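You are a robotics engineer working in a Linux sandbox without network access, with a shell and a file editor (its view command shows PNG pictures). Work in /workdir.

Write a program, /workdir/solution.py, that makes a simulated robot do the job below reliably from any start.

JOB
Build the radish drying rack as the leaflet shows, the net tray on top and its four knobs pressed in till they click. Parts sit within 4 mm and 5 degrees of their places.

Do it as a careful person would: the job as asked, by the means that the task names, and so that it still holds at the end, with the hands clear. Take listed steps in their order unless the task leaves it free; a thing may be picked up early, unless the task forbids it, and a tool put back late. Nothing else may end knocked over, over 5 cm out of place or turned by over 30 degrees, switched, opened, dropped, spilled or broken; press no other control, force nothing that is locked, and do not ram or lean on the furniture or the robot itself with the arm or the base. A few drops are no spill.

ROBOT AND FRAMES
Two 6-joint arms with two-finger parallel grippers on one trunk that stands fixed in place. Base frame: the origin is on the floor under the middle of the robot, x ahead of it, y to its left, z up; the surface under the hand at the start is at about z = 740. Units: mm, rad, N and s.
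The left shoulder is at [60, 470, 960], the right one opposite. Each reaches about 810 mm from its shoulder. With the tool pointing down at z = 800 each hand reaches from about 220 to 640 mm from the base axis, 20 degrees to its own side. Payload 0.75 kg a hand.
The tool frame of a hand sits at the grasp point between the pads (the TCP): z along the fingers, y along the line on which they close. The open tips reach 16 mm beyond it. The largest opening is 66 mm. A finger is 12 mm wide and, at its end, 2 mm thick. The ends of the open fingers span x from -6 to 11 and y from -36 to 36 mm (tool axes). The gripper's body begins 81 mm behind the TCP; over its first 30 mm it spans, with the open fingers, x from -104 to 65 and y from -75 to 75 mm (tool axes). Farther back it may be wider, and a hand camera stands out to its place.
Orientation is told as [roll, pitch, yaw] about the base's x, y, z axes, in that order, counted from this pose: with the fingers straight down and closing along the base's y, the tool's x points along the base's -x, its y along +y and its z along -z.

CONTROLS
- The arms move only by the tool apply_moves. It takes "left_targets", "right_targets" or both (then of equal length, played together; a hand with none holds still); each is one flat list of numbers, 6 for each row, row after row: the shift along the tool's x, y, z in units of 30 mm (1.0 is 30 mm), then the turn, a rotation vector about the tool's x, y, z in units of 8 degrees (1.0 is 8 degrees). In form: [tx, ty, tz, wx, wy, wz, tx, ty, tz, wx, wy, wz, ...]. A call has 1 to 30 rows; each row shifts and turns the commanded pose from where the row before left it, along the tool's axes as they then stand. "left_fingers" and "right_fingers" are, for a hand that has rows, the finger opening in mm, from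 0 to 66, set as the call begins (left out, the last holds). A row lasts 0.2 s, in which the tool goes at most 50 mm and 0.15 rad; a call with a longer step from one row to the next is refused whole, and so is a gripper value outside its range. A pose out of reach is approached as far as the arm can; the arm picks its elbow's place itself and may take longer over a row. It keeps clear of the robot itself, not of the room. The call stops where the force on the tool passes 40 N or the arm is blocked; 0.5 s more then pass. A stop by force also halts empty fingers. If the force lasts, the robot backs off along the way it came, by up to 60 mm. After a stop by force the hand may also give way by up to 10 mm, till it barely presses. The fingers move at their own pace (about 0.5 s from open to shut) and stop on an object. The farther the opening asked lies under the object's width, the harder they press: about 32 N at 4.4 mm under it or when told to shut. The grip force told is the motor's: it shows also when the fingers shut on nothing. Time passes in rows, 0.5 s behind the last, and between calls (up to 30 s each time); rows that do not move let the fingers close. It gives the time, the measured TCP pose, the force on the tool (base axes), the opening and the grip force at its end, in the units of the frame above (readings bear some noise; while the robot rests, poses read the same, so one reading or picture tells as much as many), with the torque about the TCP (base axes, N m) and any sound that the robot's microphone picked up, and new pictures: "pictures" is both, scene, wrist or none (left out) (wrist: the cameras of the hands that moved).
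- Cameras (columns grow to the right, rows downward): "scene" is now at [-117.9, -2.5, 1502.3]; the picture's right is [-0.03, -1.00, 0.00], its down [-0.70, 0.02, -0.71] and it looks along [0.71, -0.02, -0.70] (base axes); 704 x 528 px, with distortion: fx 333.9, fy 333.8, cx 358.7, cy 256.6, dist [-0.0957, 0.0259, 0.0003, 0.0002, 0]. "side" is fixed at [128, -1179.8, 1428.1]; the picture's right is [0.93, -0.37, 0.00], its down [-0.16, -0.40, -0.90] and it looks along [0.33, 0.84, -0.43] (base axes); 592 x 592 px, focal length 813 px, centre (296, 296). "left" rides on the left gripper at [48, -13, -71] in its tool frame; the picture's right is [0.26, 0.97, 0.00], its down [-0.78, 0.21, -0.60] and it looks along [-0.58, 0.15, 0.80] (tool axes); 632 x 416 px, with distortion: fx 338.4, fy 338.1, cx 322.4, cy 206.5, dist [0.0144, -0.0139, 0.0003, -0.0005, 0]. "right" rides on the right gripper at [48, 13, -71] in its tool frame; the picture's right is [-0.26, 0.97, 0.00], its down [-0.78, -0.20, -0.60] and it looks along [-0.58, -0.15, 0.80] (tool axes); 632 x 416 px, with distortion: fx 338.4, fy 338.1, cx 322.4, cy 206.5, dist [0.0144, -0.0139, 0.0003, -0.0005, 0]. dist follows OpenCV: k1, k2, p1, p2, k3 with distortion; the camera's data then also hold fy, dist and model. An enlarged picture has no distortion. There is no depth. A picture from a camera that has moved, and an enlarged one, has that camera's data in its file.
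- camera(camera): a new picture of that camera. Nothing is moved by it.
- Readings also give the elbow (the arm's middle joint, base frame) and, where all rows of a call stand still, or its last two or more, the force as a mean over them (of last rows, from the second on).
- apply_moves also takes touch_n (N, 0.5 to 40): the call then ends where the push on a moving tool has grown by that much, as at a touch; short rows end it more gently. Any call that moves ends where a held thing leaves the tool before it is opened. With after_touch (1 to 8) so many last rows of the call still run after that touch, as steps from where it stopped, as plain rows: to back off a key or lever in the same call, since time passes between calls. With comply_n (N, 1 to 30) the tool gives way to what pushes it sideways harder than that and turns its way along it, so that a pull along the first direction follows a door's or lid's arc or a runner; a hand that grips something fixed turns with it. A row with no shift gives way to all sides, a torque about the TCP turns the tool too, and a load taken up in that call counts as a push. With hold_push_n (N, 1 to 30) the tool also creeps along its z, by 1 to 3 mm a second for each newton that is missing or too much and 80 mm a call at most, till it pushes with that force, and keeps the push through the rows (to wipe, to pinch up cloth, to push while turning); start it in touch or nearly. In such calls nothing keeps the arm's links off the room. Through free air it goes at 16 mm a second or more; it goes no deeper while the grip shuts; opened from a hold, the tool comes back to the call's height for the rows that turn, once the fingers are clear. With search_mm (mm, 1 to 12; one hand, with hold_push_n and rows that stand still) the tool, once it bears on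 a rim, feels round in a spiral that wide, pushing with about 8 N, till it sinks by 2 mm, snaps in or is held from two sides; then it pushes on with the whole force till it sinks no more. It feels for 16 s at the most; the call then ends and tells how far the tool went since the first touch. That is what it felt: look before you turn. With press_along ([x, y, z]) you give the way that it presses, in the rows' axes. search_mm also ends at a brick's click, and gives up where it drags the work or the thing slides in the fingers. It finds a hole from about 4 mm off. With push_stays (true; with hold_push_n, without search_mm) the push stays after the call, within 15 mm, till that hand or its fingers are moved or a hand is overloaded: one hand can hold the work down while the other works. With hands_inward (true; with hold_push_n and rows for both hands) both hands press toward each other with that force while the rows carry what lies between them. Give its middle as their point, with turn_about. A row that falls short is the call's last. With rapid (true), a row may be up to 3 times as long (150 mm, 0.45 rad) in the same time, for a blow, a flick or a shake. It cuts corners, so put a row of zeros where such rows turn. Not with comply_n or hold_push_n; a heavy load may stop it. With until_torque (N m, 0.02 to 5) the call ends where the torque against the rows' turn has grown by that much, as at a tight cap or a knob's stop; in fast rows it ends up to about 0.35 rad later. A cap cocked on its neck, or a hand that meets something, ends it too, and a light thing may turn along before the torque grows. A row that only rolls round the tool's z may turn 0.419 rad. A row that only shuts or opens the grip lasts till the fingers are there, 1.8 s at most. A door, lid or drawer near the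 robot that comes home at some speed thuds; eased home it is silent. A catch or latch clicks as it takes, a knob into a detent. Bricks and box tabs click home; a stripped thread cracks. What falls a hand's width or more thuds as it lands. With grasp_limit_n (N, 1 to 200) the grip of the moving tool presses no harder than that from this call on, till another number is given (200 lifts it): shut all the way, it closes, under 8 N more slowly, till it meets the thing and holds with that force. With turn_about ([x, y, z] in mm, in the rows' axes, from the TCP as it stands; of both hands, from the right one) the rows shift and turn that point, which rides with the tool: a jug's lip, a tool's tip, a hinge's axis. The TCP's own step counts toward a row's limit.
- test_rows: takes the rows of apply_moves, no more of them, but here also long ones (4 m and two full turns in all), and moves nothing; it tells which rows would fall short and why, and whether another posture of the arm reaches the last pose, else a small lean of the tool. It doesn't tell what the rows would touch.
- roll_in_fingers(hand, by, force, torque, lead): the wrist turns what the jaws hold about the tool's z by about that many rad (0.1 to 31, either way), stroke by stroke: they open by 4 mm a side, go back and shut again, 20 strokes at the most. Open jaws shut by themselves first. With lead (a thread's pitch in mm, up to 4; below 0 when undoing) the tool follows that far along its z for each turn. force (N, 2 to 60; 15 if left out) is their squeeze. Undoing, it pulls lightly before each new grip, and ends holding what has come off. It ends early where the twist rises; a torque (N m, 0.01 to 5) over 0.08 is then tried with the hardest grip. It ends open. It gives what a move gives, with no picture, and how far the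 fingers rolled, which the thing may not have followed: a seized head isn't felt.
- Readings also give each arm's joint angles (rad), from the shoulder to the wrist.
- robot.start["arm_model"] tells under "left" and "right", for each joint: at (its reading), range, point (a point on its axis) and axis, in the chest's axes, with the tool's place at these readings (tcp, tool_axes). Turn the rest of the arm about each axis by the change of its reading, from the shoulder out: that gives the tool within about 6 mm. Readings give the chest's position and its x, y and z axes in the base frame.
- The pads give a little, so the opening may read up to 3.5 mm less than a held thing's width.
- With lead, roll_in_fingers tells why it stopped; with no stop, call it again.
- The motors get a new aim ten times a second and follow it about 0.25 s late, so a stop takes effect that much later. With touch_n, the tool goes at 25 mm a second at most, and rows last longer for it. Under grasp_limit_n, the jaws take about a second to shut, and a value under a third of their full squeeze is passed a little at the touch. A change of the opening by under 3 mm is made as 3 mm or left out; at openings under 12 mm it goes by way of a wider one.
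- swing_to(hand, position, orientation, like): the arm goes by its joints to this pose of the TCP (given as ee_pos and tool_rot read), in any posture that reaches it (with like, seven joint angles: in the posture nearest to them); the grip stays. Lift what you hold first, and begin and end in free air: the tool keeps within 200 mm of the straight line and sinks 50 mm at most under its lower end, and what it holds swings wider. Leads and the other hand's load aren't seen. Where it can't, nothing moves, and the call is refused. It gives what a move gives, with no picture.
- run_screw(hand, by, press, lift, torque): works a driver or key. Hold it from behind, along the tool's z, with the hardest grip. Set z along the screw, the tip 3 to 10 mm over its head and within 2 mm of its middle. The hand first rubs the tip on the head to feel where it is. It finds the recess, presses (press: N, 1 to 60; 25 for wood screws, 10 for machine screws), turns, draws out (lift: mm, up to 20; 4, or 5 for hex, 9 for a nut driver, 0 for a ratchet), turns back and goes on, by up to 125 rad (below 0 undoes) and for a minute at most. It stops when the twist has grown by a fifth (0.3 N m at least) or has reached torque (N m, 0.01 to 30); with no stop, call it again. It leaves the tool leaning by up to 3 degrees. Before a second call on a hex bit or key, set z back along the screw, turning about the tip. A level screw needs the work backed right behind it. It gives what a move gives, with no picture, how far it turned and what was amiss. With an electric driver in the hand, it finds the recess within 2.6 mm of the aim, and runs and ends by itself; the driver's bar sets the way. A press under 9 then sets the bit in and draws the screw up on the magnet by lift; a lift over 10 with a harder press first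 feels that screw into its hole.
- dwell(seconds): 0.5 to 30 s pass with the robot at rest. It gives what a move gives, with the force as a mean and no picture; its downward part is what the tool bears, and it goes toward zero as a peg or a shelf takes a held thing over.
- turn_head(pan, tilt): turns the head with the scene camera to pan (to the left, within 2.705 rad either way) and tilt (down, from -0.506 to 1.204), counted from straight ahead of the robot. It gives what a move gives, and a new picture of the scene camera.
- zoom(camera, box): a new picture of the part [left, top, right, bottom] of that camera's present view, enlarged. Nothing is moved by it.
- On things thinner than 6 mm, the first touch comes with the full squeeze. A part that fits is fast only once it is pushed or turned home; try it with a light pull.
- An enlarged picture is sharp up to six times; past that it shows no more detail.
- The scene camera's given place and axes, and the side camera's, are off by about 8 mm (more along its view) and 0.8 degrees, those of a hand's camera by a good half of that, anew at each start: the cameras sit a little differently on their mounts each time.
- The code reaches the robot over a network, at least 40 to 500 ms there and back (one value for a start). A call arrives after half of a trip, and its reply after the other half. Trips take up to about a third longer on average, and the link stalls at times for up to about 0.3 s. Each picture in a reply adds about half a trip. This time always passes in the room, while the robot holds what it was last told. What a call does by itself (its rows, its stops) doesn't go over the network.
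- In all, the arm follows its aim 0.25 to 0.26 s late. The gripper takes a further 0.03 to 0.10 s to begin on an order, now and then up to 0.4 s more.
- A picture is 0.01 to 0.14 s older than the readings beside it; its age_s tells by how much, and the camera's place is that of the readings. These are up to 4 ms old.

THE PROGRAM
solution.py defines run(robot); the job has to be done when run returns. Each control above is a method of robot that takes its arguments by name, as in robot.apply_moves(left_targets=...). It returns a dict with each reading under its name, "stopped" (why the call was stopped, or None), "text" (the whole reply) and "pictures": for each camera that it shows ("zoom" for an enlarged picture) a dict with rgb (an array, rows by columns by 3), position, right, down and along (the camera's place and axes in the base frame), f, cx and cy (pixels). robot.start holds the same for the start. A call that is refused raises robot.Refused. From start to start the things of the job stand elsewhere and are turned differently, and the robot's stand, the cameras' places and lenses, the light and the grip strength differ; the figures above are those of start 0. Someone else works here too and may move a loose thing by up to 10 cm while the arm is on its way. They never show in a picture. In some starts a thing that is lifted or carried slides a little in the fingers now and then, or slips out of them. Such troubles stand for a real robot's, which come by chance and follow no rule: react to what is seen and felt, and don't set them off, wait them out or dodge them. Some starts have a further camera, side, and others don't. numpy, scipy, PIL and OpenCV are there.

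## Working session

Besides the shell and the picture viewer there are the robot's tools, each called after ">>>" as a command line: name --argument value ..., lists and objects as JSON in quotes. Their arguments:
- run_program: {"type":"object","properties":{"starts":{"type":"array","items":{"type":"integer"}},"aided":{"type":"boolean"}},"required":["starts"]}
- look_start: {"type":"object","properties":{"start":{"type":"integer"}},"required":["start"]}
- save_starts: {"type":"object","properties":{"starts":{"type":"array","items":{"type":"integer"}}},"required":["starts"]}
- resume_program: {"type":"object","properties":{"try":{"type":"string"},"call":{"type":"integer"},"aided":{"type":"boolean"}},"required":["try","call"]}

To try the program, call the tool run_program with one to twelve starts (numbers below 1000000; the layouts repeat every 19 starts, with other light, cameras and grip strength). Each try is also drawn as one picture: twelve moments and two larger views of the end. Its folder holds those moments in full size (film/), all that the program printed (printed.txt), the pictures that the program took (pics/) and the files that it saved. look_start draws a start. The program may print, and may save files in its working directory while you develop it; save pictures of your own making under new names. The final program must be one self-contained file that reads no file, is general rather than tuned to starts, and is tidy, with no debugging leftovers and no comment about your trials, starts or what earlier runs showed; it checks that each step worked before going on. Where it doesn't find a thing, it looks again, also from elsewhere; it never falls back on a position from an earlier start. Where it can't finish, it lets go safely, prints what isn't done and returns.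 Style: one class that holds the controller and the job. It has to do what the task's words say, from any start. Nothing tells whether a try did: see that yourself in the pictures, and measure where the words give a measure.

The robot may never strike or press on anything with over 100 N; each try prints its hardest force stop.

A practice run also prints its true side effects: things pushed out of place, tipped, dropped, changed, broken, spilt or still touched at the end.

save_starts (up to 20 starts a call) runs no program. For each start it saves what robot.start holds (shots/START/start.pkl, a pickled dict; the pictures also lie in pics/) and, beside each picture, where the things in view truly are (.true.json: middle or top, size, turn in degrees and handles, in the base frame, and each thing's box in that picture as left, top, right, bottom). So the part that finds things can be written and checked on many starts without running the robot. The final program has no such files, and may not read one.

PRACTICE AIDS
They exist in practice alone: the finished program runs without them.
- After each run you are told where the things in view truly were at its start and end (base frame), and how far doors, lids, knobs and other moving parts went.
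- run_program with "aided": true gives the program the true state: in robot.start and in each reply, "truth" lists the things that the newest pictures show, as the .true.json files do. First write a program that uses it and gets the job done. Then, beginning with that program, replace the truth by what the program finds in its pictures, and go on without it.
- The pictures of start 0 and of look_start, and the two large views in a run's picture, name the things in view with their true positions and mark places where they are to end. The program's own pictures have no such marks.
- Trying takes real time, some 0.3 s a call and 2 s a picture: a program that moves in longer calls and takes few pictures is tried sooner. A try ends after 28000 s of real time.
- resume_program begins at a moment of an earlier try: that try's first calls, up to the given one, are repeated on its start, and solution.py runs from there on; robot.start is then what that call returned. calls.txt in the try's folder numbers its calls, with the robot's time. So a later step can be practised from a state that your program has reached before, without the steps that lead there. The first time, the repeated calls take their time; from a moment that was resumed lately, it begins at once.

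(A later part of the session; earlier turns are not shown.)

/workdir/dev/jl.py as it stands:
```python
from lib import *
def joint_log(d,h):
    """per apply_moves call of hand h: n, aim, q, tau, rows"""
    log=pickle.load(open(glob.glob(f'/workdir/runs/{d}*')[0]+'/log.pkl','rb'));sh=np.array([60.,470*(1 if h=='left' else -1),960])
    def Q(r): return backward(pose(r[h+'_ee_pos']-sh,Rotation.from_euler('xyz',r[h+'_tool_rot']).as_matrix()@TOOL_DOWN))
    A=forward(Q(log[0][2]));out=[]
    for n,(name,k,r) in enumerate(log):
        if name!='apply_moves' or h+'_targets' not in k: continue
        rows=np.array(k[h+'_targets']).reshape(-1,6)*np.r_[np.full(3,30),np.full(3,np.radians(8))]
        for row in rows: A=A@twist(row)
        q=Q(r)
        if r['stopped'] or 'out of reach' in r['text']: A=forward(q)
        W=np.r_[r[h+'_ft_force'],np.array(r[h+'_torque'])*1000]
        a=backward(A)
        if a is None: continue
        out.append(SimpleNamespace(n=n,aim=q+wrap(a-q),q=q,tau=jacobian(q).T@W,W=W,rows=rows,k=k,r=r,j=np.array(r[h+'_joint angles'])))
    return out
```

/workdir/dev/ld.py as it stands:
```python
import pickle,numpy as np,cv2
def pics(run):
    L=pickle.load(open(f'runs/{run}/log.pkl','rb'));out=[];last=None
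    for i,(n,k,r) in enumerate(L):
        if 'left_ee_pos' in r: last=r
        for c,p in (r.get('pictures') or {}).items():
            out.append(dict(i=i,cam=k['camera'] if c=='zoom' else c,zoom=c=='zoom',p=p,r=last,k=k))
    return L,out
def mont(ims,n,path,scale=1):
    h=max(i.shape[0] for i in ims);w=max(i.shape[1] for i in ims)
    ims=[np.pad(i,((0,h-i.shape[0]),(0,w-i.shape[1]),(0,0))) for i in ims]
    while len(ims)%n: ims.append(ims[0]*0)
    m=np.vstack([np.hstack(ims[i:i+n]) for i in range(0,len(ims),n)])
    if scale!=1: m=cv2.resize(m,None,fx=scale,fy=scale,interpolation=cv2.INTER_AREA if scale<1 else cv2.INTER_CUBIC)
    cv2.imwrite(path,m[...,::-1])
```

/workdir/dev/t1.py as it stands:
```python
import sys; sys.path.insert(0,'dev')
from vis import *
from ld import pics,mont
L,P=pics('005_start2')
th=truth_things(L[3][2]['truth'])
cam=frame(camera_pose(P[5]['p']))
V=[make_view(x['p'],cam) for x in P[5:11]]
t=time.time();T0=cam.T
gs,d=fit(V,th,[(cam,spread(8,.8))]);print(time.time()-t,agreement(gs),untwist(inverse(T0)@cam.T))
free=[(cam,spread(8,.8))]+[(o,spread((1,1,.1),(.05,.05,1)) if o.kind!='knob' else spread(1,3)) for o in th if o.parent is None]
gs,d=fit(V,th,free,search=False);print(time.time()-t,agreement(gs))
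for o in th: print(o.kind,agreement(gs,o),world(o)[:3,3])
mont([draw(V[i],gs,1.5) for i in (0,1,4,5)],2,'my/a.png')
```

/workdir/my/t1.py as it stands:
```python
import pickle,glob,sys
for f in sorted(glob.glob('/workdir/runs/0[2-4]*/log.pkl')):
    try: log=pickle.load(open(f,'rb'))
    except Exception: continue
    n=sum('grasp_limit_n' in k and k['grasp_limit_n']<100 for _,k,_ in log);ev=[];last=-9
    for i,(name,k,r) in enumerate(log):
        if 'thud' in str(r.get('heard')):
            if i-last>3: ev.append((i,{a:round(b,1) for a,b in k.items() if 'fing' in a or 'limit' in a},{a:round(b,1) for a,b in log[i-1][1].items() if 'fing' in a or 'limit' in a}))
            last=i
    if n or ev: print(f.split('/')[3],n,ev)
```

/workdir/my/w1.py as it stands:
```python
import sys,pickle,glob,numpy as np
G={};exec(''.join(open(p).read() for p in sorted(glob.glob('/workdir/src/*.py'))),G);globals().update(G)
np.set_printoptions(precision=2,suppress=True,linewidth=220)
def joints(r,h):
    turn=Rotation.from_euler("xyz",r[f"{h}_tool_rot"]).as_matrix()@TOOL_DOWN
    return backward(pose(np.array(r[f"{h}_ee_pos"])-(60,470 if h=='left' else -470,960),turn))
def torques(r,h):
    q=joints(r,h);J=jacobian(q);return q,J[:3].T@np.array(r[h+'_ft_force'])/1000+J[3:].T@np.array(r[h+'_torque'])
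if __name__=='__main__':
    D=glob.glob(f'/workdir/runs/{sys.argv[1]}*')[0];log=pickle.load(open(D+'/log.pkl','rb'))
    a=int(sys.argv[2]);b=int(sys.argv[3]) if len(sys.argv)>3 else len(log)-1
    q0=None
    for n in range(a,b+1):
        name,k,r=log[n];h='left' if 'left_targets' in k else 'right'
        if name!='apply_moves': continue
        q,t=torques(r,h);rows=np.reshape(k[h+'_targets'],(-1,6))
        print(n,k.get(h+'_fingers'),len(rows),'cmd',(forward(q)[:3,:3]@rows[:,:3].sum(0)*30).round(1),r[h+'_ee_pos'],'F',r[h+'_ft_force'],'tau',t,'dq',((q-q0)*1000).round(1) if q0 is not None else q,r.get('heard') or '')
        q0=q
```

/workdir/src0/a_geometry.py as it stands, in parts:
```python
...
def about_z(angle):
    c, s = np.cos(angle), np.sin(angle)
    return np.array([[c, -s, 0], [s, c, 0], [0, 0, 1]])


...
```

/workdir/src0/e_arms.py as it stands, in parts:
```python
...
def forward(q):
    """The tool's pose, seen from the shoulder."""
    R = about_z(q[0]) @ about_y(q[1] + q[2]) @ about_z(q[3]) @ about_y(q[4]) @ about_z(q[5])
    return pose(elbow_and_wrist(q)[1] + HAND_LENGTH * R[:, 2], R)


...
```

```bash
cd /workdir && for r in 048 049 050 052; do d=$(ls -d runs/${r}*); echo "== $d"; sed -n '/^SEED,RUN/,/^rng=/p' $d/solution.py | head -30 | cut -c1-260; grep TRIAL $d/dbg.txt | cut -c7-110 | head -32; done; cat dev/cfg3.py dev/cfg4.py 2>/dev/null | head -50; ls dev
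```

```text
== runs/048_start80
still 0 9 e0 1.0 0.2 0.4 e1 1.5 -0.4 0.1 F -2.5 2.1 1.7 dF -2.6 1.4 1.2 spring 0.6 -0.5 0.1 t 1 0 dyaw 0
still 1 13 e0 -0.1 0.0 0.5 e1 0.1 -0.3 0.9 F 0.6 1.4 0.8 dF 0.3 1.8 1.3 spring 0.3 -0.0 0.3 t 0 0 dyaw 0
still 2 18 e0 -1.6 1.1 -0.2 e1 -1.7 1.2 -0.1 F 2.2 -2.6 0.9 dF 0.9 -1.4 2.5 spring -1.0 0.7 -0.1 t 0 0 d
still 3 21 e0 -0.2 -0.7 0.8 e1 -0.3 -0.5 0.7 F -0.4 -0.3 0.9 dF -0.8 0.1 -0.7 spring 0.2 0.5 0.2 t 0 0 d
still 4 23 e0 -0.1 0.0 0.9 e1 -0.5 -0.3 0.7 F 1.0 -0.3 1.6 dF 0.8 0.6 1.2 spring -0.4 0.0 -0.2 t 0 0 dya
still 5 28 e0 0.3 0.8 0.2 e1 0.0 0.5 0.2 F -1.9 1.1 -0.6 dF -0.7 -0.3 -1.2 spring -0.5 -0.6 0.1 t 1 0 dy
still 6 30 e0 -0.4 -0.0 0.3 e1 0.1 0.1 0.4 F -1.1 1.1 0.8 dF -0.1 0.7 1.2 spring -0.8 -0.4 -0.0 t 0 0 dy
still 7 35 e0 0.6 0.8 0.3 e1 0.6 0.2 0.3 F 1.4 -0.7 2.8 dF 1.5 -0.4 2.6 spring -0.7 0.8 -0.3 t 1 0 dyaw 
still 8 39 e0 0.5 0.4 -0.1 e1 0.5 0.5 -0.5 F -1.3 1.9 4.8 dF -1.2 0.5 3.3 spring 0.0 0.1 -0.0 t 0 0 dyaw
still 9 44 e0 -1.0 -1.1 -0.5 e1 -0.3 -1.2 -0.3 F -0.6 1.6 0.2 dF 0.3 0.3 -1.0 spring -0.2 -0.5 0.1 t 2 0
still 10 49 e0 0.0 1.9 -1.0 e1 0.2 1.6 -0.5 F 0.7 1.5 0.1 dF 1.2 1.0 1.8 spring 0.2 0.3 0.8 t 1 0 dyaw 0
still 11 54 e0 0.3 -1.1 1.5 e1 0.7 -0.8 1.7 F 0.6 -0.7 0.0 dF 0.0 0.5 0.8 spring -0.3 -0.3 -0.0 t 1 0 dy
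still 12 59 e0 -3.5 2.4 -2.9 e1 -3.1 3.5 -2.9 F 0.7 -1.5 -0.3 dF 0.6 -0.8 1.2 spring -0.3 0.6 -0.2 t 1 N
== runs/049_start80
still 0 8 e0 0.1 0.9 0.5 e1 1.1 -0.0 0.8 F 0.9 -0.4 0.9 dF 1.4 -0.7 1.7 spring -0.7 0.4 -0.2 t 1 0 dyaw 
still 1 14 e0 0.4 0.4 0.6 e1 0.7 -0.1 0.8 F 0.0 -1.2 0.9 dF -0.5 0.0 0.7 spring -0.1 0.3 -0.5 t 1 0 dyaw
still 2 20 e0 0.6 0.2 0.3 e1 0.5 0.3 0.3 F -1.5 -0.3 0.5 dF -0.2 -0.7 0.9 spring -0.3 0.3 -0.1 t 0 0 dya
still 3 26 e0 0.3 0.7 0.2 e1 0.6 0.4 0.3 F 0.9 -1.1 1.0 dF 1.5 -1.1 1.6 spring -0.3 0.6 -0.3 t 0 0 dyaw 
still 4 32 e0 0.3 1.0 -0.1 e1 0.4 0.8 -0.0 F -0.2 0.0 1.1 dF 0.9 -0.4 1.2 spring -0.4 -0.2 -0.2 t 0 0 dy
still 5 38 e0 -0.0 0.6 -0.2 e1 0.3 0.8 -0.2 F -0.5 0.9 0.0 dF 0.1 1.3 -0.2 spring 0.2 -0.6 0.2 t 0 0 dya
still 6 44 e0 0.5 0.2 -0.0 e1 0.1 0.8 -0.2 F -0.9 -0.6 0.4 dF -0.9 -0.6 -0.1 spring 0.5 0.1 -0.2 t 0 0 d
still 7 50 e0 0.6 0.8 -0.4 e1 0.6 0.9 -0.4 F 0.5 0.7 0.0 dF -0.4 0.4 0.4 spring -0.2 0.3 -0.0 t 0 0 dyaw
still 8 59 e0 0.0 -0.2 -0.4 e1 -0.8 0.6 -0.5 F 0.1 -0.5 0.5 dF -1.6 0.4 0.7 spring 0.3 -0.5 0.1 t 1 0 dy
still 9 65 e0 -0.4 0.2 -0.4 e1 -0.3 0.2 -0.4 F 0.4 -1.2 0.5 dF 0.6 -0.4 0.3 spring -0.0 0.6 -0.0 t 1 0 d
still 10 71 e0 -0.4 0.7 -0.4 e1 -0.6 0.6 -0.4 F -0.2 0.9 -0.8 dF -0.9 1.3 -0.2 spring -0.5 1.0 -0.3 t 0 
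still 11 78 e0 -0.3 0.5 -0.0 e1 -0.3 0.4 -0.1 F -0.9 1.4 0.6 dF -0.2 0.6 0.2 spring -0.8 -1.0 -0.3 t 0 0
still 12 87 e0 -1.1 -0.6 -0.6 e1 -0.2 0.2 -0.4 F -1.0 0.1 4.8 dF -0.7 0.5 4.9 spring -0.2 0.0 -0.5 t 0 0
still 13 93 e0 -0.3 0.3 -0.9 e1 0.1 0.6 -1.0 F -0.5 -0.6 1.5 dF -1.8 1.1 0.8 spring 0.5 -0.3 -0.3 t 0 0 
still 14 99 e0 0.6 0.3 -1.3 e1 0.3 0.7 -1.4 F -0.4 0.0 1.9 dF 0.0 0.2 2.2 spring -0.6 -0.4 -0.0 t 0 0 dy
still 15 107 e0 -0.7 0.5 -1.6 e1 -0.6 1.2 -1.6 F -0.8 -0.6 -0.5 dF -1.0 -0.8 -1.0 spring 0.1 -0.2 -0.2 t
still 16 113 e0 -0.5 1.0 -1.8 e1 -0.3 1.1 -1.8 F -0.3 1.0 0.2 dF -0.4 2.0 -0.1 spring -0.0 -0.0 -0.2 t 1
still 17 119 e0 -0.4 1.0 -2.0 e1 -0.3 1.2 -2.0 F -1.0 -0.6 1.4 dF -0.9 -0.2 0.9 spring -0.4 0.6 -0.3 t 1
still 18 128 e0 0.5 -0.3 1.6 e1 1.3 -1.0 2.6 F -1.5 2.1 0.3 dF -1.5 1.8 -0.7 spring 2.2 -4.2 5.6 t 0 Non
== runs/050_start80
poke1 0 n 10 e -3.3 -3.7 0.1 F 0.0 0.4 1.1 t 1 z 801.0 dyaw 0.0  
poke1 1 n 12 e -3.6 -4.6 0.1 F 0.6 -0.1 0.6 t 0 z 801.0 dyaw 2.0  BIG
poke1 2 n 16 e 1.9 -2.9 -0.6 F -0.9 1.1 0.3 t 0 z 801.0 dyaw 0.0  
poke1 3 n 18 e 1.5 -2.4 -1.0 F 0.3 1.4 -0.3 t 0 z 801.0 dyaw 0.0  
poke1 4 n 20 e 1.5 -3.0 -1.3 F -0.7 0.7 0.5 t 0 z 801.0 dyaw 0.0  
poke1 5 n 22 e 1.1 -2.6 -1.6 F -0.4 1.0 -1.3 t 0 z 801.0 dyaw 0.0  
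poke1 6 n 24 e 1.4 -2.1 -1.6 F -0.4 0.3 1.0 t 0 z 801.0 dyaw 0.0  
poke1 7 n 26 e 1.6 -2.0 -1.8 F -0.1 0.3 0.3 t 0 z 801.0 dyaw 0.0  
poke1 8 n 28 e 1.4 -3.1 -1.8 F 0.2 -0.2 0.7 t 0 z 801.0 dyaw 0.0  
poke1 9 n 30 e 0.7 -2.7 -2.3 F -0.7 -0.8 0.7 t 0 z 801.0 dyaw 0.0  
poke1 10 n 36 e 2.8 2.8 -0.1 F 1.5 -3.4 -1.3 t 0 z 801.0 dyaw -1.0  
poke1 11 n 38 e 3.6 3.9 -0.3 F 1.2 -2.2 -1.5 t 2 z 801.0 dyaw 0.0  
poke1 12 n 40 e 3.3 3.7 0.3 F 1.3 -2.2 -0.4 t 1 z 801.0 dyaw -1.0  
poke1 13 n 42 e 3.6 4.1 0.6 F 1.1 -1.0 -0.6 t 2 z 801.0 dyaw 0.0  
poke1 14 n 44 e 2.1 2.8 0.9 F 0.2 -1.9 -1.1 t 0 z 801.0 dyaw None  BIG
== runs/052_start80
still 0 n 11 e 1.2 0.0 1.4 F -0.4 0.3 1.2 t 1 z 801.0 w 18.3 dyaw 0.0  
still 1 n 18 e 0.1 0.8 1.9 F 0.2 -0.5 -0.1 t 0 z 801.0 w 18.3 dyaw 0.0  
still 2 n 23 e -0.5 0.0 2.5 F -1.2 1.1 -1.0 t 0 z 801.0 w 18.3 dyaw 1.0  
still 3 n 32 e 0.2 -0.5 3.5 F -0.2 1.2 -1.3 t 0 z 801.0 w 18.3 dyaw -1.0  
still 4 n 41 e 0.0 0.7 4.3 F 1.6 -2.2 -0.2 t 0 z 801.0 w 18.3 dyaw 0.0  
still 5 n 48 e -1.1 0.8 0.7 F 0.1 -0.8 1.0 t 0 z 801.0 w 18.3 dyaw 0.0  
still 6 n 56 e 0.9 -1.1 -2.0 F -0.3 1.0 1.4 t 0 z 801.0 w 18.3 dyaw 0.0  
still 7 n 64 e 1.3 -1.0 1.3 F -0.7 -0.5 -0.2 t 0 z 801.0 w 18.3 dyaw 0.0  
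still 8 n 73 e -0.5 1.4 0.1 F 0.2 -0.4 0.9 t 0 z 801.0 w 18.3 dyaw 0.0  
still 9 n 80 e -0.2 0.7 -0.5 F -0.2 0.2 2.4 t 0 z 801.0 w 18.3 dyaw 0.0  
still 10 n 85 e -0.5 0.8 -1.0 F -0.2 0.0 1.5 t 0 z 801.0 w 18.3 dyaw 0.0  
still 11 n 94 e 0.5 -0.2 1.4 F 0.5 0.2 -0.1 t 0 z 801.0 w 18.3 dyaw 0.0  
still 12 n 99 e -0.0 -1.7 2.1 F -0.1 0.5 0.0 t 1 z 801.0 w 18.5 dyaw 0.0  
still 13 n 107 e 0.6 0.4 3.2 F 1.4 -1.5 -0.8 t 0 z 801.0 w 18.3 dyaw 0.0  
still 14 n 116 e 0.8 -0.7 5.1 F -0.6 -0.8 -0.1 t 0 z 801.0 w 18.3 dyaw 0.0  
still 15 n 125 e -1.1 0.6 -2.1 F -1.0 2.2 0.7 t 0 z 801.0 w 18.3 dyaw 0.0  
still 16 n 130 e -0.4 0.3 -1.7 F -0.4 -0.2 -0.3 t 0 z 801.0 w 18.3 dyaw 0.0  
still 17 n 135 e -0.4 0.0 -1.5 F 0.3 -0.2 0.4 t 0 z 801.0 w 18.3 dyaw 0.0  
still 18 n 140 e -1.3 -0.6 -1.4 F -0.8 0.3 -0.1 t 1 z 801.0 w 18.3 dyaw 0.0  
still 19 n 148 e 1.3 -0.4 1.6 F -0.6 0.5 0.0 t 1 z 801.0 w 18.3 dyaw 0.0  
still 20 n 156 e -0.6 -0.6 3.2 F -0.5 -0.7 -0.7 t 1 z 801.0 w 18.3 dyaw 0.0  
still 21 n 163 e -1.1 0.0 2.4 F 1.7 -2.1 0.0 t 0 z 801.0 w 18.3 dyaw 1.0  
still 22 n 169 e -0.2 -0.2 2.2 F 0.3 -1.5 0.3 t 0 z 801.0 w 18.3 dyaw 0.0  
still 23 n 174 e -0.3 0.3 1.5 F 0.6 -0.1 0.7 t 0 z 801.0 w 18.3 dyaw -1.0  
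still 24 n 179 e -0.1 0.7 1.2 F -0.6 1.0 0.5 t 0 z 801.0 w 18.3 dyaw 0.0  
still 25 n 187 e -0.6 0.9 -1.3 F 0.3 0.1 0.4 t 0 z 801.0 w 18.3 dyaw 0.0  
still 26 n 196 e -1.0 0.9 -2.2 F 1.4 -1.4 -0.2 t 2 z 801.0 w 18.3 dyaw -12.0 [(196, 'thud')] BIG
still 27 n 207 e 0.5 -0.8 2.5 F 1.9 -2.2 -0.7 t 2 z 801.0 w 18.3 dyaw None  BIG
base.py
c1.py
c2.py
cfg5.py
d1.py
d2.py
d3.py
d4.py
dbg.py
e1.py
e2.py
e3.py
e4.py
e5.py
hist.py
j1.py
j2.py
j3.py
j4.py
jl.py
ld.py
ld2.py
lib.py
raw.py
rawlib.py
relook.py
replay.py
res.py
snap.py
sub.py
t1.py
t2.py
t3.py
t4.py
t5.py
t6.py
t7.py
t8.py
vis.py
w.py
x1.py
x2.py
```

```bash
cd /workdir && python my/t1.py | cut -c1-260; for d in runs/03[7-9]_* runs/04[0-3]_*; do echo $d $(grep -c "MOVE post" $d/dbg.txt); done 2>/dev/null | tr '\n' ' '
```

```text
026_start38 0 [(318, {'right_fingers': np.float64(38.4)}, {})]
037_start39 8 [(235, {'left_fingers': np.float64(37.8)}, {}), (322, {}, {}), (349, {}, {'left_fingers': np.float64(39.5)})]
037_start45 11 [(208, {}, {'right_fingers': np.float64(37.3)}), (227, {'grasp_limit_n': 200, 'right_fingers': 0}, {}), (352, {}, {}), (626, {}, {})]
037_start51 5 []
037_start57 2 []
044_start80 0 [(167, {'left_fingers': np.float64(38.4)}, {})]
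044_start81 0 [(513, {'left_fingers': np.float64(38.2)}, {})]
044_start82 0 [(333, {}, {})]
044_start83 0 [(472, {'right_fingers': np.float64(37.8)}, {})]
044_start86 0 [(379, {}, {})]
044_start87 0 [(462, {'left_fingers': np.float64(37.7)}, {})]
049_start80 38 []
runs/037_start39 14 runs/037_start45 17 runs/037_start51 5 runs/037_start57 7 runs/038_start45 runs/039_start45 6 runs/040_start57 runs/041_start38 runs/042_start45 6 runs/043_start76 0 runs/043_start77 8 runs/043_start78 8 runs/043_start79 8 
```

```bash
cd /workdir && grep -n "def lower" -A48 runs/037_start39/solution.py | cut -c1-170; awk -F'[][ ]' '$2>=215 && $2<=240' runs/037_start39/dbg.txt | cut -c1-200; python my/w1.py 037_start39 226 236 | cut -c1-200; awk -F'[][ ]' '$2>=190 && $2<=210' runs/037_start45/dbg.txt | cut -c1-200;  python my/w1.py 037_start45 199 209 | cut -c1-200
```

```text
1607:    def lower(self, arm, seat, goal, lean):
1608-        """Brings the load gently down to goal in the seat's frame; tells whether it sits there within lean degrees."""
1609-        thing = arm.held
1610-        tray = thing.kind in TRAYS
1611-
1612-        def target(height):
1613-            return shifted(world(frame(goal, seat)), height * UP)
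1614-
1615-        def sink(height, *limits):
1616-            return self.settle(arm, carry(thing.T, foot(thing)), carry(target(height), foot(thing)), *limits)
1617-
1618-        self.square_up(arm, target(HOVER - 2) @ inverse(thing.T), (0.5, 0.5, 0.25) if tray else 0.5)
1619-        self.slide(arm, carry(thing.T, foot(thing)), carry(target(17), foot(thing)), 4)
1620-        sink(15)
1621-        if seat is None:
1622-            sink(9, 0.8, 3)
1623-            for height in (5, 2.5, 0, -2.5):
1624-                if sink(height, 0.8, 3) > 1.2:
1625-                    break
1626-            return True
1627-        if tray:
1628-            self.look(arm, seat)
1629-            sink(15)
1630-        if all(sink(height, 0.8, 3) < 4 for height in (9, 6, 3)):
1631-            sink(0.5, 0.8, 3)
1632-            self.look(arm, seat)
1633-            if thing.kind == "post":
1634-                thing.T = inverse(arm.hand.T) @ in_socket(world(thing), target(0))
1635-            if angle_between(world(thing)[:3, 2], target(0)[:3, 2]) < lean:
1636-                if not tray:  # in a light grip the part rights itself; let go while wedged, it would jump out
1637-                    self.grip(arm, LIGHT_GRIP)
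1638-                if thing.kind == "post":
1639-                    sink(-STROKE, 1.5, 4)
1640-                    return True
1641-                if sink(-0.6, 0.8, 2) < 2.3:
1642-                    return True
1643-                self.grip(arm)
1644-        self.lift(arm, carry(thing.T, foot(thing)), HOVER - (world(thing) - target(0))[2, 3])
1645-        return False
1646-
1647-    def leave(self, arm, seat, goal):
1648-        """Leaves the load at goal, a pose in the frame of seat (None: on the table), and checks that it sits there."""
1649-        thing = arm.held
1650-        for lean in LEANS[thing.kind] * np.linspace(1, 1.4, 5):
1651-            arm.slack, hold = np.eye(4), thing.T
1652-            T = best_leaving(arm, thing.kind, hold, world(frame(goal, seat)), self.points(thing))[1]
1653-            if T is None:
1654-                raise RuntimeError(f"the {thing.kind} cannot be set down as it is held")
1655-            goal = inverse(world(frame(np.eye(4), seat))) @ T @ hold
--
2028:    def lower(s,arm,seat,goal,lean):
2029-        r=super().lower(arm,seat,goal,lean);say(_n(s),'  lower',r,_r(deg(untwist(inverse(world(frame(goal,seat)))@world(arm.held)))));return r
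2030-    def leave(s,arm,seat,goal):
2031-        t=arm.held;super().leave(arm,seat,goal)
2032-        if seat: say(_n(s),'  left','OK' if t.parent is seat else 'NOT SEATED',_r(carry(inverse(world(seat)),place_of(t))),f'tilt {angle_between(world(t)[:3,2],world
2033-    def press(s,k):
2034-        say(_n(s),'PRESS',_r(place_of(k)),f'z0={k.T[2,3]:.1f}')
2035-        try: super().press(k)
2036-        finally: say(_n(s),'  pressed',f'F {max(r[a.name+"_ft_force"][2] for _,_,r in s.robot.log[-9:] if "t" in r and "left_ft_force" in r for a in s.arms):.1f}')
2037-def run(robot):
2038-    rb=Log(robot);x=X(rb);t0=time.process_time()
2039-    try: x.work()
2040-    except Exception: say(traceback.format_exc());print(traceback.format_exc())
2041-    finally:
2042-        print(f'{len(rb.log)} calls {rb.t:.0f}s cpu {time.process_time()-t0:.0f}',*getattr(x,'errs',[]),sep=' | ')
2043-        for _,_,r in rb.log[1:]:
2044-            for p in r.get('pictures',{}).values(): p['rgb']=cv2.imencode('.png',p['rgb'])[1]
2045-        rb.save()
[215 420s]   look l   hold 0.7 0.1 -0.2 -0.0 0.2 0.0 a=0.90/125
[217 425s]   look l drip tray rel 0.4 -0.2 0.7 moved 0.3 0.1 -0.0 a=0.94/276 all=0.92/303  hold -0.2 0.0 0.1 0.0 0.1 -0.0 a=0.75/122
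[217 425s]     square n=0 off -0.0 0.3 -0.2
[219 427s]     settle z=35.0 n=1 off 0.4 -0.0 -0.3 F 0.4 -0.6 0.7
[220 428s]     settle z=29.0 n=1 off 0.0 0.5 0.2 F -0.1 -1.3 1.2
[223 431s]     settle z=26.0 n=3 off -0.3 0.6 -1.1 F 0.5 -1.3 1.3
[226 433s]     settle z=23.0 n=3 off -0.2 0.8 -0.0 F 0.4 -0.9 1.2
[228 435s]     settle z=20.5 n=2 off -0.3 0.3 0.3 F -0.9 2.1 2.3
[229 436s]   look l drip tray rel -0.1 0.0 -0.1 moved -0.0 -0.0 0.0 a=0.93/260 all=0.91/274  hold 0.1 -0.1 -0.0 0.0 -0.2 -0.0 a=0.60/100
[234 441s]     settle z=15.5 n=4 off 0.6 -0.3 -0.4 F 1.9 -1.2 2.7
[234 441s]   lower True 0.3 0.0 -4.9 0.1 -1.4 0.7
[235 442s] HEARD thud
[237 444s]   look l post rel 3.2 -1.5 -0.0 moved 2.8 -1.2 0.0 a=0.01/87 all=0.67/358 
[237 444s] !!! the post is not where it was < look<look<leave<leave<move<move<fill_corner
226 None 1 cmd [-0.4 -0.3 -0.2] [369.6, 65.3, 816.5] F [0.4, -0.9, 1.2] tau [-0.12 -0.71 -0.68 -0.05 -0.22 -0.  ] dq [-0.9   0.55  1.66 -0.06  0.63  0.22] 
227 None 1 cmd [-0.  -0.4 -2.5] [369.4, 65.1, 814.3] F [-0.5, 1.0, 3.2] tau [ 0.09 -1.41 -0.49  0.02  0.08  0.02] dq [-0.8  5.1 -1.   0.8 -2.3 -1.2] 
228 None 1 cmd [-0.1 -0.  -0.6] [369.6, 64.8, 814.3] F [-0.9, 2.1, 2.3] tau [ 0.29 -0.63  0.34  0.05  0.49 -0.01] dq [ 0.1  0.2  0.1 -0.8 -2.3  0.7] 
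229 None 1 cmd [0. 0. 0.] [369.6, 64.7, 814.3] F [-1.5, 2.0, 5.5] tau [ 0.02 -2.28 -0.57 -0.04  0.31 -0.02] dq [-0.1  0.2 -0.4  0.1  0.2 -0.2] 
230 0 2 cmd [0. 0. 0.] [369.8, 64.4, 814.3] F [0.3, 0.7, 2.6] tau [ 0.35 -1.19 -0.56  0.01 -0.01 -0.03] dq [-0.8  0.1  0.4  2.8 -2.8 -5.9] 
231 None 1 cmd [ 0.6  1.1 -5.3] [370.5, 62.7, 812.5] F [0.6, 0.2, 6.2] tau [ 0.32 -3.13 -1.87  0.04 -0.35 -0.01] dq [ -1.7   5.    0.2   2.1 -13.7  -2.3] 
232 None 1 cmd [-1.   2.7 -3.6] [370.2, 63.7, 809.5] F [1.5, -1.0, 5.3] tau [ 0.28 -2.89 -2.16  0.06 -0.59  0.02] dq [  0.3   1.5  11.2   0.3 -17.9   0.4] 
233 None 1 cmd [-0.7  0.7  0.9] [369.9, 64.5, 808.7] F [1.9, -2.2, 3.9] tau [ 0.1  -2.41 -2.23 -0.01 -0.77 -0.  ] dq [ 0.8 -0.1  3.3 -1.5 -2.1  4. ] 
234 None 1 cmd [-0.4 -1.4  2.9] [369.6, 64.9, 808.5] F [1.9, -1.2, 2.7] tau [ 0.37 -1.74 -1.64  0.07 -0.62  0.03] dq [-0.4 -0.2  0.7  2.1  1.3 -3.9] 
235 37.81993632734015 2 cmd [0. 0. 0.] [367.3, 66.5, 807.4] F [0.1, 0.4, 0.6] tau [ 0.15 -0.34 -0.16  0.09 -0.07  0.03] dq [ 0.3  0.1  1.2 -7.6 11.8 12.6] thud
236 None 5 cmd [-6.4 10.4 52.7] [357.6, 77.7, 848.4] F [0.9, -2.2, -1.7] tau [-0.3   0.51 -0.36 -0.09 -0.41  0.  ] dq [   0.1 -109.3   24.9    2.6  105.3   -4. ] 
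[194 346s]     settle z=35.0 n=5 off 0.2 -0.8 -1.4 F -2.1 -2.1 -0.5
[197 349s]     settle z=29.0 n=3 off 0.8 0.5 0.6 F 1.5 0.1 -0.9
[199 350s]     settle z=26.0 n=2 off 0.0 0.1 -0.3 F 3.8 2.3 0.3
[202 352s]     settle z=23.0 n=3 off 0.1 -0.1 -0.1 F -4.4 -2.6 0.0
[203 353s]     settle z=20.5 n=1 off 0.3 0.5 0.7 F -4.0 -3.4 1.3
[204 354s]   look r drip tray rel 0.2 0.0 -0.0 moved 0.1 0.0 0.0 a=0.98/174 all=0.98/174  hold -0.0 0.0 -0.1 0.1 0.3 -0.0 a=0.64/101
[206 356s]     settle z=15.5 n=1 off -0.2 -0.5 0.4 F 4.1 2.9 3.6
[206 356s]   lower True -0.2 -0.2 -4.1 -0.3 0.9 0.0
[208 360s] HEARD thud
[209 361s]   look r post rel 0.3 -2.1 -0.1 moved -0.4 -2.4 -0.0 a=0.02/102 all=0.62/265 
[209 361s] !!! the post is not where it was < look<look<leave<leave<move<move<fill_corner
199 None 1 cmd [ 0.1 -0.9 -1.1] [542.0, -103.2, 820.6] F [3.8, 2.3, 0.3] tau [-0.29 -0.77 -1.34 -0.09 -0.84 -0.  ] dq [ 0.66  0.87  1.01 -0.02  0.99  0.1 ] 
200 None 1 cmd [-0.9 -0.1 -4.8] [540.8, -104.0, 816.1] F [2.4, 2.4, 0.0] tau [ 0.24 -0.47 -0.97  0.08 -0.63  0.04] dq [  0.3  -1.1  18.4  -0.9 -19.2   2. ] 
201 None 1 cmd [ 2.   1.5 -1.5] [541.4, -103.8, 817.1] F [-3.9, -3.6, -0.1] tau [-0.29  0.83  1.58 -0.1   1.04 -0.02] dq [-0.4  2.5 -8.8  0.5  8.3 -0.8] 
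202 None 1 cmd [0.6 0.5 0.8] [542.1, -103.4, 817.8] F [-4.4, -2.6, 0.0] tau [ 0.37  0.72  1.46  0.09  0.98 -0.01] dq [-0.2  2.4 -7.1  0.1  4.7 -0.3] 
203 None 1 cmd [ 0.5  0.4 -2.4] [542.4, -102.8, 816.1] F [-4.0, -3.4, 1.3] tau [-0.2  -0.01  1.1  -0.03  0.97  0.03] dq [ 0.5  5.7 -5.4 -0.   0.6  0.5] 
204 None 1 cmd [0. 0. 0.] [542.4, -102.8, 816.1] F [-3.8, -3.3, 0.1] tau [-0.19  0.7   1.46 -0.05  1.01 -0.01] dq [0. 0. 0. 0. 0. 0.] 
205 0 2 cmd [0. 0. 0.] [544.5, -101.7, 816.3] F [1.0, 0.1, 2.3] tau [-0.32 -1.42 -0.92 -0.16 -0.18 -0.02] dq [-1.1  2.1 -2.9  1.5 -9.4 -2.1] 
206 None 1 cmd [-3.  -2.3 -1.8] [542.1, -103.4, 810.7] F [4.1, 2.9, 3.6] tau [-0.1  -2.89 -2.64 -0.02 -1.12  0.01] dq [  0.7  -0.5  19.7  -1.9 -14.1   1.1] 
207 37.28541913751608 2 cmd [0. 0. 0.] [541.7, -104.2, 811.5] F [-1.2, -1.1, -0.6] tau [-0.09  0.57  0.64  0.01  0.31  0.01] dq [ 0.6  0.9 -5.8 -4.4 12.4  4. ] 
208 None 5 cmd [-9.6 -3.8 56.9] [530.8, -112.0, 856.5] F [4.4, 3.4, -1.1] tau [ 0.05  0.04 -1.19 -0.07 -1.06 -0.04] dq [   1.2 -106.6   44.9   -0.4   72.8    0.2] thud
209 None 1 cmd [0. 0. 0.] [530.5, -112.2, 856.6] F [4.0, 2.4, -0.8] tau [-0.28 -0.08 -1.08 -0.11 -0.93 -0.02] dq [ 0.  -1.6  2.6 -0.  -1.1  0.1] 
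```

```bash
cd /workdir && cat > my/w2.py <<'E'
import sys;sys.path.insert(0,'/workdir/dev')
from jl import *
np.set_printoptions(precision=1,suppress=True,linewidth=220,floatmode='fixed')
d,h,a,b=sys.argv[1],sys.argv[2],int(sys.argv[3]),int(sys.argv[4])
L=joint_log(d,h);p=None
base=np.zeros(6)
for x in L:
    if a<=x.n<=b:
        R=forward(x.q)[:3,:3];c=about_z(-x.q[0])
        f=lambda v,s='%5.1f':' '.join(s%u for u in v)
        print(x.n,str(x.k.get(h+'_fingers',''))[:4].ljust(4),'F(r,t,z)',f(c@x.W[:3]),'M(r,t,z)',f(c@x.W[3:],'%4.0f'),'| aim-q',f(1000*(x.aim-x.q)),'| dq',f(1000*(x.q-p.q)) if p else '',x.r.get('heard') or '')
    p=x
E
python my/w2.py 037_start45 right 188 209; python my/w2.py 055 right 55 72;  python my/w2.py 055 right 174 192
```

```text
188      F(r,t,z)  -2.5   0.4   0.7 M(r,t,z)  -22    4  -40 | aim-q  -1.6   6.0   2.6  -2.1  -3.7   2.1 | dq -10.1   1.4   5.5  10.3  -6.8  -4.4 
189      F(r,t,z)  -1.2   0.8   0.0 M(r,t,z)    1   50   30 | aim-q   1.3   1.8  10.1  -5.7 -13.7   4.8 | dq   2.8   9.5  -0.7   1.6  -1.9   4.0 
190      F(r,t,z)  -2.7  -0.3  -0.3 M(r,t,z)   21  110   20 | aim-q  -1.6   0.1  10.0  -5.0 -14.0   1.7 | dq  -0.2   5.0  -0.1   0.3  -2.8  -0.2 
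191      F(r,t,z)  -5.3   0.0   0.4 M(r,t,z)  -33  -76   10 | aim-q  -2.0   0.6   4.6  -4.7  -9.1   0.9 | dq  -0.1   9.9 -33.1   0.3  23.2  -0.6 
192      F(r,t,z)   2.5  -0.3  -0.4 M(r,t,z)   -9   70  -20 | aim-q  -3.0 -12.4   9.9  -5.4 -10.4   0.2 | dq   0.3  -1.5  14.2   0.9  -3.7   0.1 
193      F(r,t,z)   3.3  -0.0   0.5 M(r,t,z)   -4   28    0 | aim-q  -3.8  -8.9   8.7  -5.6 -10.6   1.5 | dq  -0.3   0.4   1.3   0.4  -3.8  -2.4 
194      F(r,t,z)  -2.9  -0.4  -0.5 M(r,t,z)  -22    4   20 | aim-q  -3.4  -1.6  -1.9  -3.3  -7.5   0.5 | dq  -1.6   0.6  -1.9  -1.9   1.4  -0.6 
195      F(r,t,z)  -5.2   0.6   2.1 M(r,t,z)  -17  126   10 | aim-q   0.8   1.7   4.0  -6.8 -14.4   6.7 | dq  -0.0   8.3  -6.9   2.1  -3.6  -1.1 
196      F(r,t,z)   2.2  -0.1  -0.3 M(r,t,z)    3   86   20 | aim-q  -2.0 -12.8  18.3  -6.2 -13.3   4.7 | dq   0.3  -0.2   4.8   0.1  -5.6  -0.7 
197      F(r,t,z)   1.3  -0.8  -0.9 M(r,t,z)  -10  -30  -30 | aim-q  -2.0 -15.8  19.8  -6.2 -11.8   4.6 | dq  -0.0  -0.2   1.4  -0.0  -1.2  -0.0 
198      F(r,t,z)   2.6   0.6   0.6 M(r,t,z)  -46   23  -20 | aim-q  -0.3 -13.9  22.9  -6.6 -14.8   6.7 | dq   0.1  -0.7   9.4  -0.4 -10.7   0.4 
199      F(r,t,z)   4.4  -0.5   0.3 M(r,t,z)   -4   28    0 | aim-q  -1.9 -14.4  21.9  -6.1 -13.3   4.8 | dq   0.3   0.1   5.7  -0.2  -5.8   0.4 
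200      F(r,t,z)   3.4   0.4   0.0 M(r,t,z)   -2   14  -40 | aim-q  -1.4  -9.7  13.5  -5.7  -7.6   4.1 | dq   0.3  -1.1  18.4  -0.9 -19.2   2.0 
201      F(r,t,z)  -5.3  -0.5  -0.1 M(r,t,z)  -24   18   10 | aim-q  -1.1   0.5   3.0  -6.0  -9.3   4.6 | dq  -0.4   2.5  -8.8   0.5   8.3  -0.8 
202      F(r,t,z)  -5.1   0.6   0.0 M(r,t,z)  -14   -2   10 | aim-q  -0.9   0.2   3.2  -6.0  -9.3   4.7 | dq  -0.2   2.4  -7.1   0.1   4.7  -0.3 
203      F(r,t,z)  -5.2  -0.3   1.3 M(r,t,z)   -4   28  -30 | aim-q  -1.4   0.7   5.1  -6.0 -12.6   4.3 | dq   0.5   5.7  -5.4  -0.0   0.6   0.5 
204      F(r,t,z)  -5.0  -0.3   0.1 M(r,t,z)   -5   42   10 | aim-q  -1.4   0.7   5.1  -6.0 -12.6   4.3 | dq   0.0   0.0   0.0   0.0   0.0   0.0 
205 0    F(r,t,z)   0.9  -0.5   2.3 M(r,t,z)  -71  105    0 | aim-q  -0.3  -1.4   8.0  -7.6  -3.2   6.3 | dq  -1.1   2.1  -2.9   1.5  -9.4  -2.1 
206      F(r,t,z)   5.0  -0.2   3.6 M(r,t,z)   30   40    0 | aim-q  -1.0 -14.1  20.5  -6.0  -8.1   5.8 | dq   0.7  -0.5  19.7  -1.9 -14.1   1.1 
207 37.2 F(r,t,z)  -1.6  -0.1  -0.6 M(r,t,z)   26  -32    0 | aim-q  -1.6 -15.0  26.3  -1.6 -20.5   1.8 | dq   0.6   0.9  -5.8  -4.4  12.4   4.0 
208      F(r,t,z)   5.6   0.0  -1.1 M(r,t,z)  -67  -37   20 | aim-q   2.5 -26.4   7.8  -1.4  -1.8   4.9 | dq   1.2 -106.6  44.9  -0.4  72.8   0.2 thud
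209      F(r,t,z)   4.6  -0.5  -0.8 M(r,t,z)   -5  -72   20 | aim-q   2.4 -24.8   5.2  -1.3  -0.7   4.8 | dq   0.0  -1.6   2.6  -0.0  -1.1   0.1 
55 38   F(r,t,z)   1.6   0.0  -0.3 M(r,t,z)  -17  -84  -30 | aim-q   1.2 -27.6  12.1  -2.7  -2.6  -3.3 | dq   0.2  -0.7   1.1  -0.0  -0.4   0.2 
56      F(r,t,z)   2.8  -0.1   0.3 M(r,t,z)   46   97   10 | aim-q  -1.2 -25.7  14.4  -1.9  -8.8  -6.1 | dq   0.5  -0.5   3.0  -0.2  -0.5   0.6 
57 0    F(r,t,z)   1.3  -0.8   0.2 M(r,t,z)   -1  -28   10 | aim-q  -0.6 -26.1  12.9  -2.0  -7.8  -5.5 | dq  -0.6   0.5   1.6   0.2  -1.0  -0.7 
58      F(r,t,z)   1.3  -0.3  -0.8 M(r,t,z)   46   97    0 | aim-q  -0.6 -25.5   1.8  -1.7  -3.4  -6.6 | dq   0.2  -0.4 -20.9  -0.8  27.3   2.1 
59      F(r,t,z)   2.4   0.8  -2.6 M(r,t,z)  -11 -120   10 | aim-q  -1.9 -34.7  -8.5  -1.3   8.1  -7.8 | dq   0.4  -0.5 -10.8  -0.5  19.3   0.9 
60      F(r,t,z)   3.9  -0.4  -0.5 M(r,t,z)   -2  -57   20 | aim-q   1.0 -36.6   0.2  -2.2   8.3  -4.7 | dq  -0.5 -15.6  -8.8   0.0  17.4  -0.2 
61      F(r,t,z)   3.3   0.4   0.0 M(r,t,z)   17   84   20 | aim-q   0.7 -26.9   3.8  -2.2   2.0  -5.0 | dq   0.3  -1.6  12.1   0.2 -17.6  -0.1 
62      F(r,t,z)   2.9  -0.2  -0.2 M(r,t,z)  -19   64  -20 | aim-q   0.7 -26.9   3.8  -2.2   2.0  -5.0 | dq   0.0   0.0   0.0   0.0   0.0   0.0 
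63      F(r,t,z)   3.3  -0.1   0.1 M(r,t,z)  -25   86  -30 | aim-q   0.7 -25.7   8.8  -2.2  -1.1  -5.1 | dq  -0.5   0.6   2.0   0.3  -5.6  -0.7 
64      F(r,t,z)   3.3   0.4  -0.8 M(r,t,z)   24   91    0 | aim-q   1.6 -26.8   5.2  -2.5   1.5  -3.9 | dq  -0.2  -0.5   7.1   0.1  -4.6  -0.3 
65      F(r,t,z)   3.1   0.5   1.2 M(r,t,z)   15   28  -10 | aim-q   1.5 -16.7   4.1  -2.3   1.5  -5.2 | dq   0.9   0.0  21.3  -0.0 -30.4   1.3 
66      F(r,t,z)   1.2   0.5   0.1 M(r,t,z)  -33   65   20 | aim-q  -2.0 -10.5   4.7   1.2  -0.2 -10.5 | dq   0.7  -0.9  10.2  -2.4 -14.3   1.9 
67      F(r,t,z)   1.1   0.2   1.2 M(r,t,z)   16   42  -10 | aim-q  -0.4  -5.6   4.3  -0.1   1.2  -6.3 | dq   0.1   0.8  13.3   1.0 -20.1  -2.7 
68      F(r,t,z)  -0.7  -1.0   4.1 M(r,t,z)   -0  191  -10 | aim-q  -2.6  -3.7   3.6   0.6   0.1  -8.9 | dq  -0.2   4.0   0.6   0.1  -4.6  -0.3 
69      F(r,t,z)  -4.7   0.1   1.3 M(r,t,z)   14   -1    0 | aim-q  -3.4  -3.5  -9.0   1.2   6.5 -10.9 | dq   0.2   7.9 -15.6  -0.7  13.6   1.7 
70 38   F(r,t,z)   0.1  -0.1   0.5 M(r,t,z)   25   91   20 | aim-q  -3.4  -4.0  -8.3   1.2   6.3 -10.9 | dq  -0.0   0.4  -0.7  -0.0   0.3  -0.0 thud, thud
71 38   F(r,t,z)   0.3   0.3  -0.3 M(r,t,z)    2   57  -10 | aim-q  -3.4  -4.1  -8.4   1.2   6.5 -10.9 | dq   0.0   0.1   0.2   0.0  -0.3  -0.0 
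72      F(r,t,z)   0.9   0.0   0.1 M(r,t,z)  -19   64   30 | aim-q  -3.4  -4.1  -8.4   1.2   6.5 -10.9 | dq   0.0   0.0   0.0   0.0   0.0   0.0 
174 0    F(r,t,z)  -1.3  -0.4   1.7 M(r,t,z)   68  -74   10 | aim-q  -2.6 -11.7   3.8   4.0   4.0 -10.4 | dq   0.2  -0.2   0.4  -0.0  -0.1   0.2 
175      F(r,t,z)  -3.8   0.4  -1.0 M(r,t,z)   12  -57  -10 | aim-q  -4.0 -14.2  -2.2   4.5   1.5 -11.9 | dq  -0.4   1.3 -30.7  -0.3  40.4   0.1 
176      F(r,t,z)  -1.9  -0.3  -1.3 M(r,t,z)   33  -51  -40 | aim-q  -1.7 -22.7  -1.7   3.8   2.5  -9.2 | dq   0.2   0.7 -15.0  -0.3  21.3   0.5 
177      F(r,t,z)  -0.3   0.5  -1.5 M(r,t,z)  -10  -63   30 | aim-q  -1.0 -32.1  -0.1   3.7   2.2  -8.3 | dq   0.1  -0.6 -24.6  -0.3  33.1   0.5 
178      F(r,t,z)  -0.3   0.2   1.1 M(r,t,z)  -11   71   20 | aim-q  -1.0 -12.0  10.2  -1.1  -5.6  -3.2 | dq  -0.1 -22.7  38.7  10.5 -34.7 -11.7 
179      F(r,t,z)  -2.5   0.3   0.2 M(r,t,z)    9   35   10 | aim-q  -1.0 -13.0   0.2  -3.6  -6.6  -2.4 | dq   0.1  -0.5  -4.0 -10.2  -2.8  12.3 
180      F(r,t,z)   1.1   0.4  -0.2 M(r,t,z)   25   77    0 | aim-q  -0.4 -19.9  14.0  -4.8  -6.5  -2.0 | dq  -0.2   0.3  16.9   1.2 -24.2  -0.0 
181      F(r,t,z)   2.3   0.5   0.8 M(r,t,z)   25   77  -10 | aim-q  -0.6 -20.1  13.0  -4.8  -5.3  -2.2 | dq   0.2   0.2   1.0  -0.0  -1.3   0.2 
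182      F(r,t,z)  -0.4  -0.2   1.7 M(r,t,z)   38   62  -20 | aim-q  -0.7 -12.8  12.8  -4.0  -5.4  -1.7 | dq  -0.1  -0.5  20.5  -0.6 -27.0  -0.9 
183      F(r,t,z)   0.2  -0.6   0.7 M(r,t,z)  -26   58  -20 | aim-q  -0.5 -12.5  10.6  -4.1  -3.5  -1.4 | dq  -0.1   1.5   2.9   0.1  -4.4  -0.2 
184      F(r,t,z)  -0.3  -0.1   0.8 M(r,t,z)   25   77  -30 | aim-q  -0.4 -13.7  12.3  -4.1  -3.9  -1.3 | dq   0.1   5.1   0.9   0.0  -6.1   0.0 
185      F(r,t,z)   0.8  -0.2   0.5 M(r,t,z)    4   99    0 | aim-q  -0.8 -12.3  10.9  -4.0  -4.0  -1.7 | dq   0.4   0.9   7.7  -0.1  -8.7   0.3 
186      F(r,t,z)  -0.1  -0.1   0.5 M(r,t,z)    4   85   30 | aim-q  -0.8 -13.4  10.6  -4.0  -4.6  -1.7 | dq  -0.2   5.5   0.3   0.1  -3.8  -0.2 
187      F(r,t,z)  -0.5  -0.0  -0.3 M(r,t,z)   43   12  -40 | aim-q  -0.3 -14.3   8.7  -4.2  -1.8  -1.1 | dq   0.0   0.2   0.3   0.0  -0.6  -0.0 
188      F(r,t,z)  -0.7  -1.0  -0.1 M(r,t,z)    5  -50  -10 | aim-q   0.3 -14.4   7.2  -4.4  -0.3  -0.4 | dq  -0.1  -0.1   0.5   0.1  -0.4  -0.2 
189      F(r,t,z)   0.3  -0.7   0.9 M(r,t,z)   13  -29  -10 | aim-q   0.9 -16.5  10.4  -4.6  -3.2   0.3 | dq   0.0   1.2  -2.0  -0.0   2.8   0.1 
190      F(r,t,z)  -4.8   0.6  -0.5 M(r,t,z)   14  -15  -20 | aim-q   1.3 -10.9  -5.6  -4.3   4.1  -0.4 | dq   0.4   1.6  -9.7  -0.6  11.0   1.7 
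191      F(r,t,z)  -4.5  -0.6   1.3 M(r,t,z)   -5   36    0 | aim-q   1.4 -13.0  -0.6  -4.0  -0.8  -1.6 | dq   0.4   3.2  -3.4  -0.5   2.2   1.6 
192 38   F(r,t,z)   0.0  -0.6   0.7 M(r,t,z)    9   49   20 | aim-q  -0.4 -12.3  -0.9  -1.0   5.9  -5.1 | dq   1.8  -0.7   0.3  -3.0  -6.6   3.5 thud, thud
```

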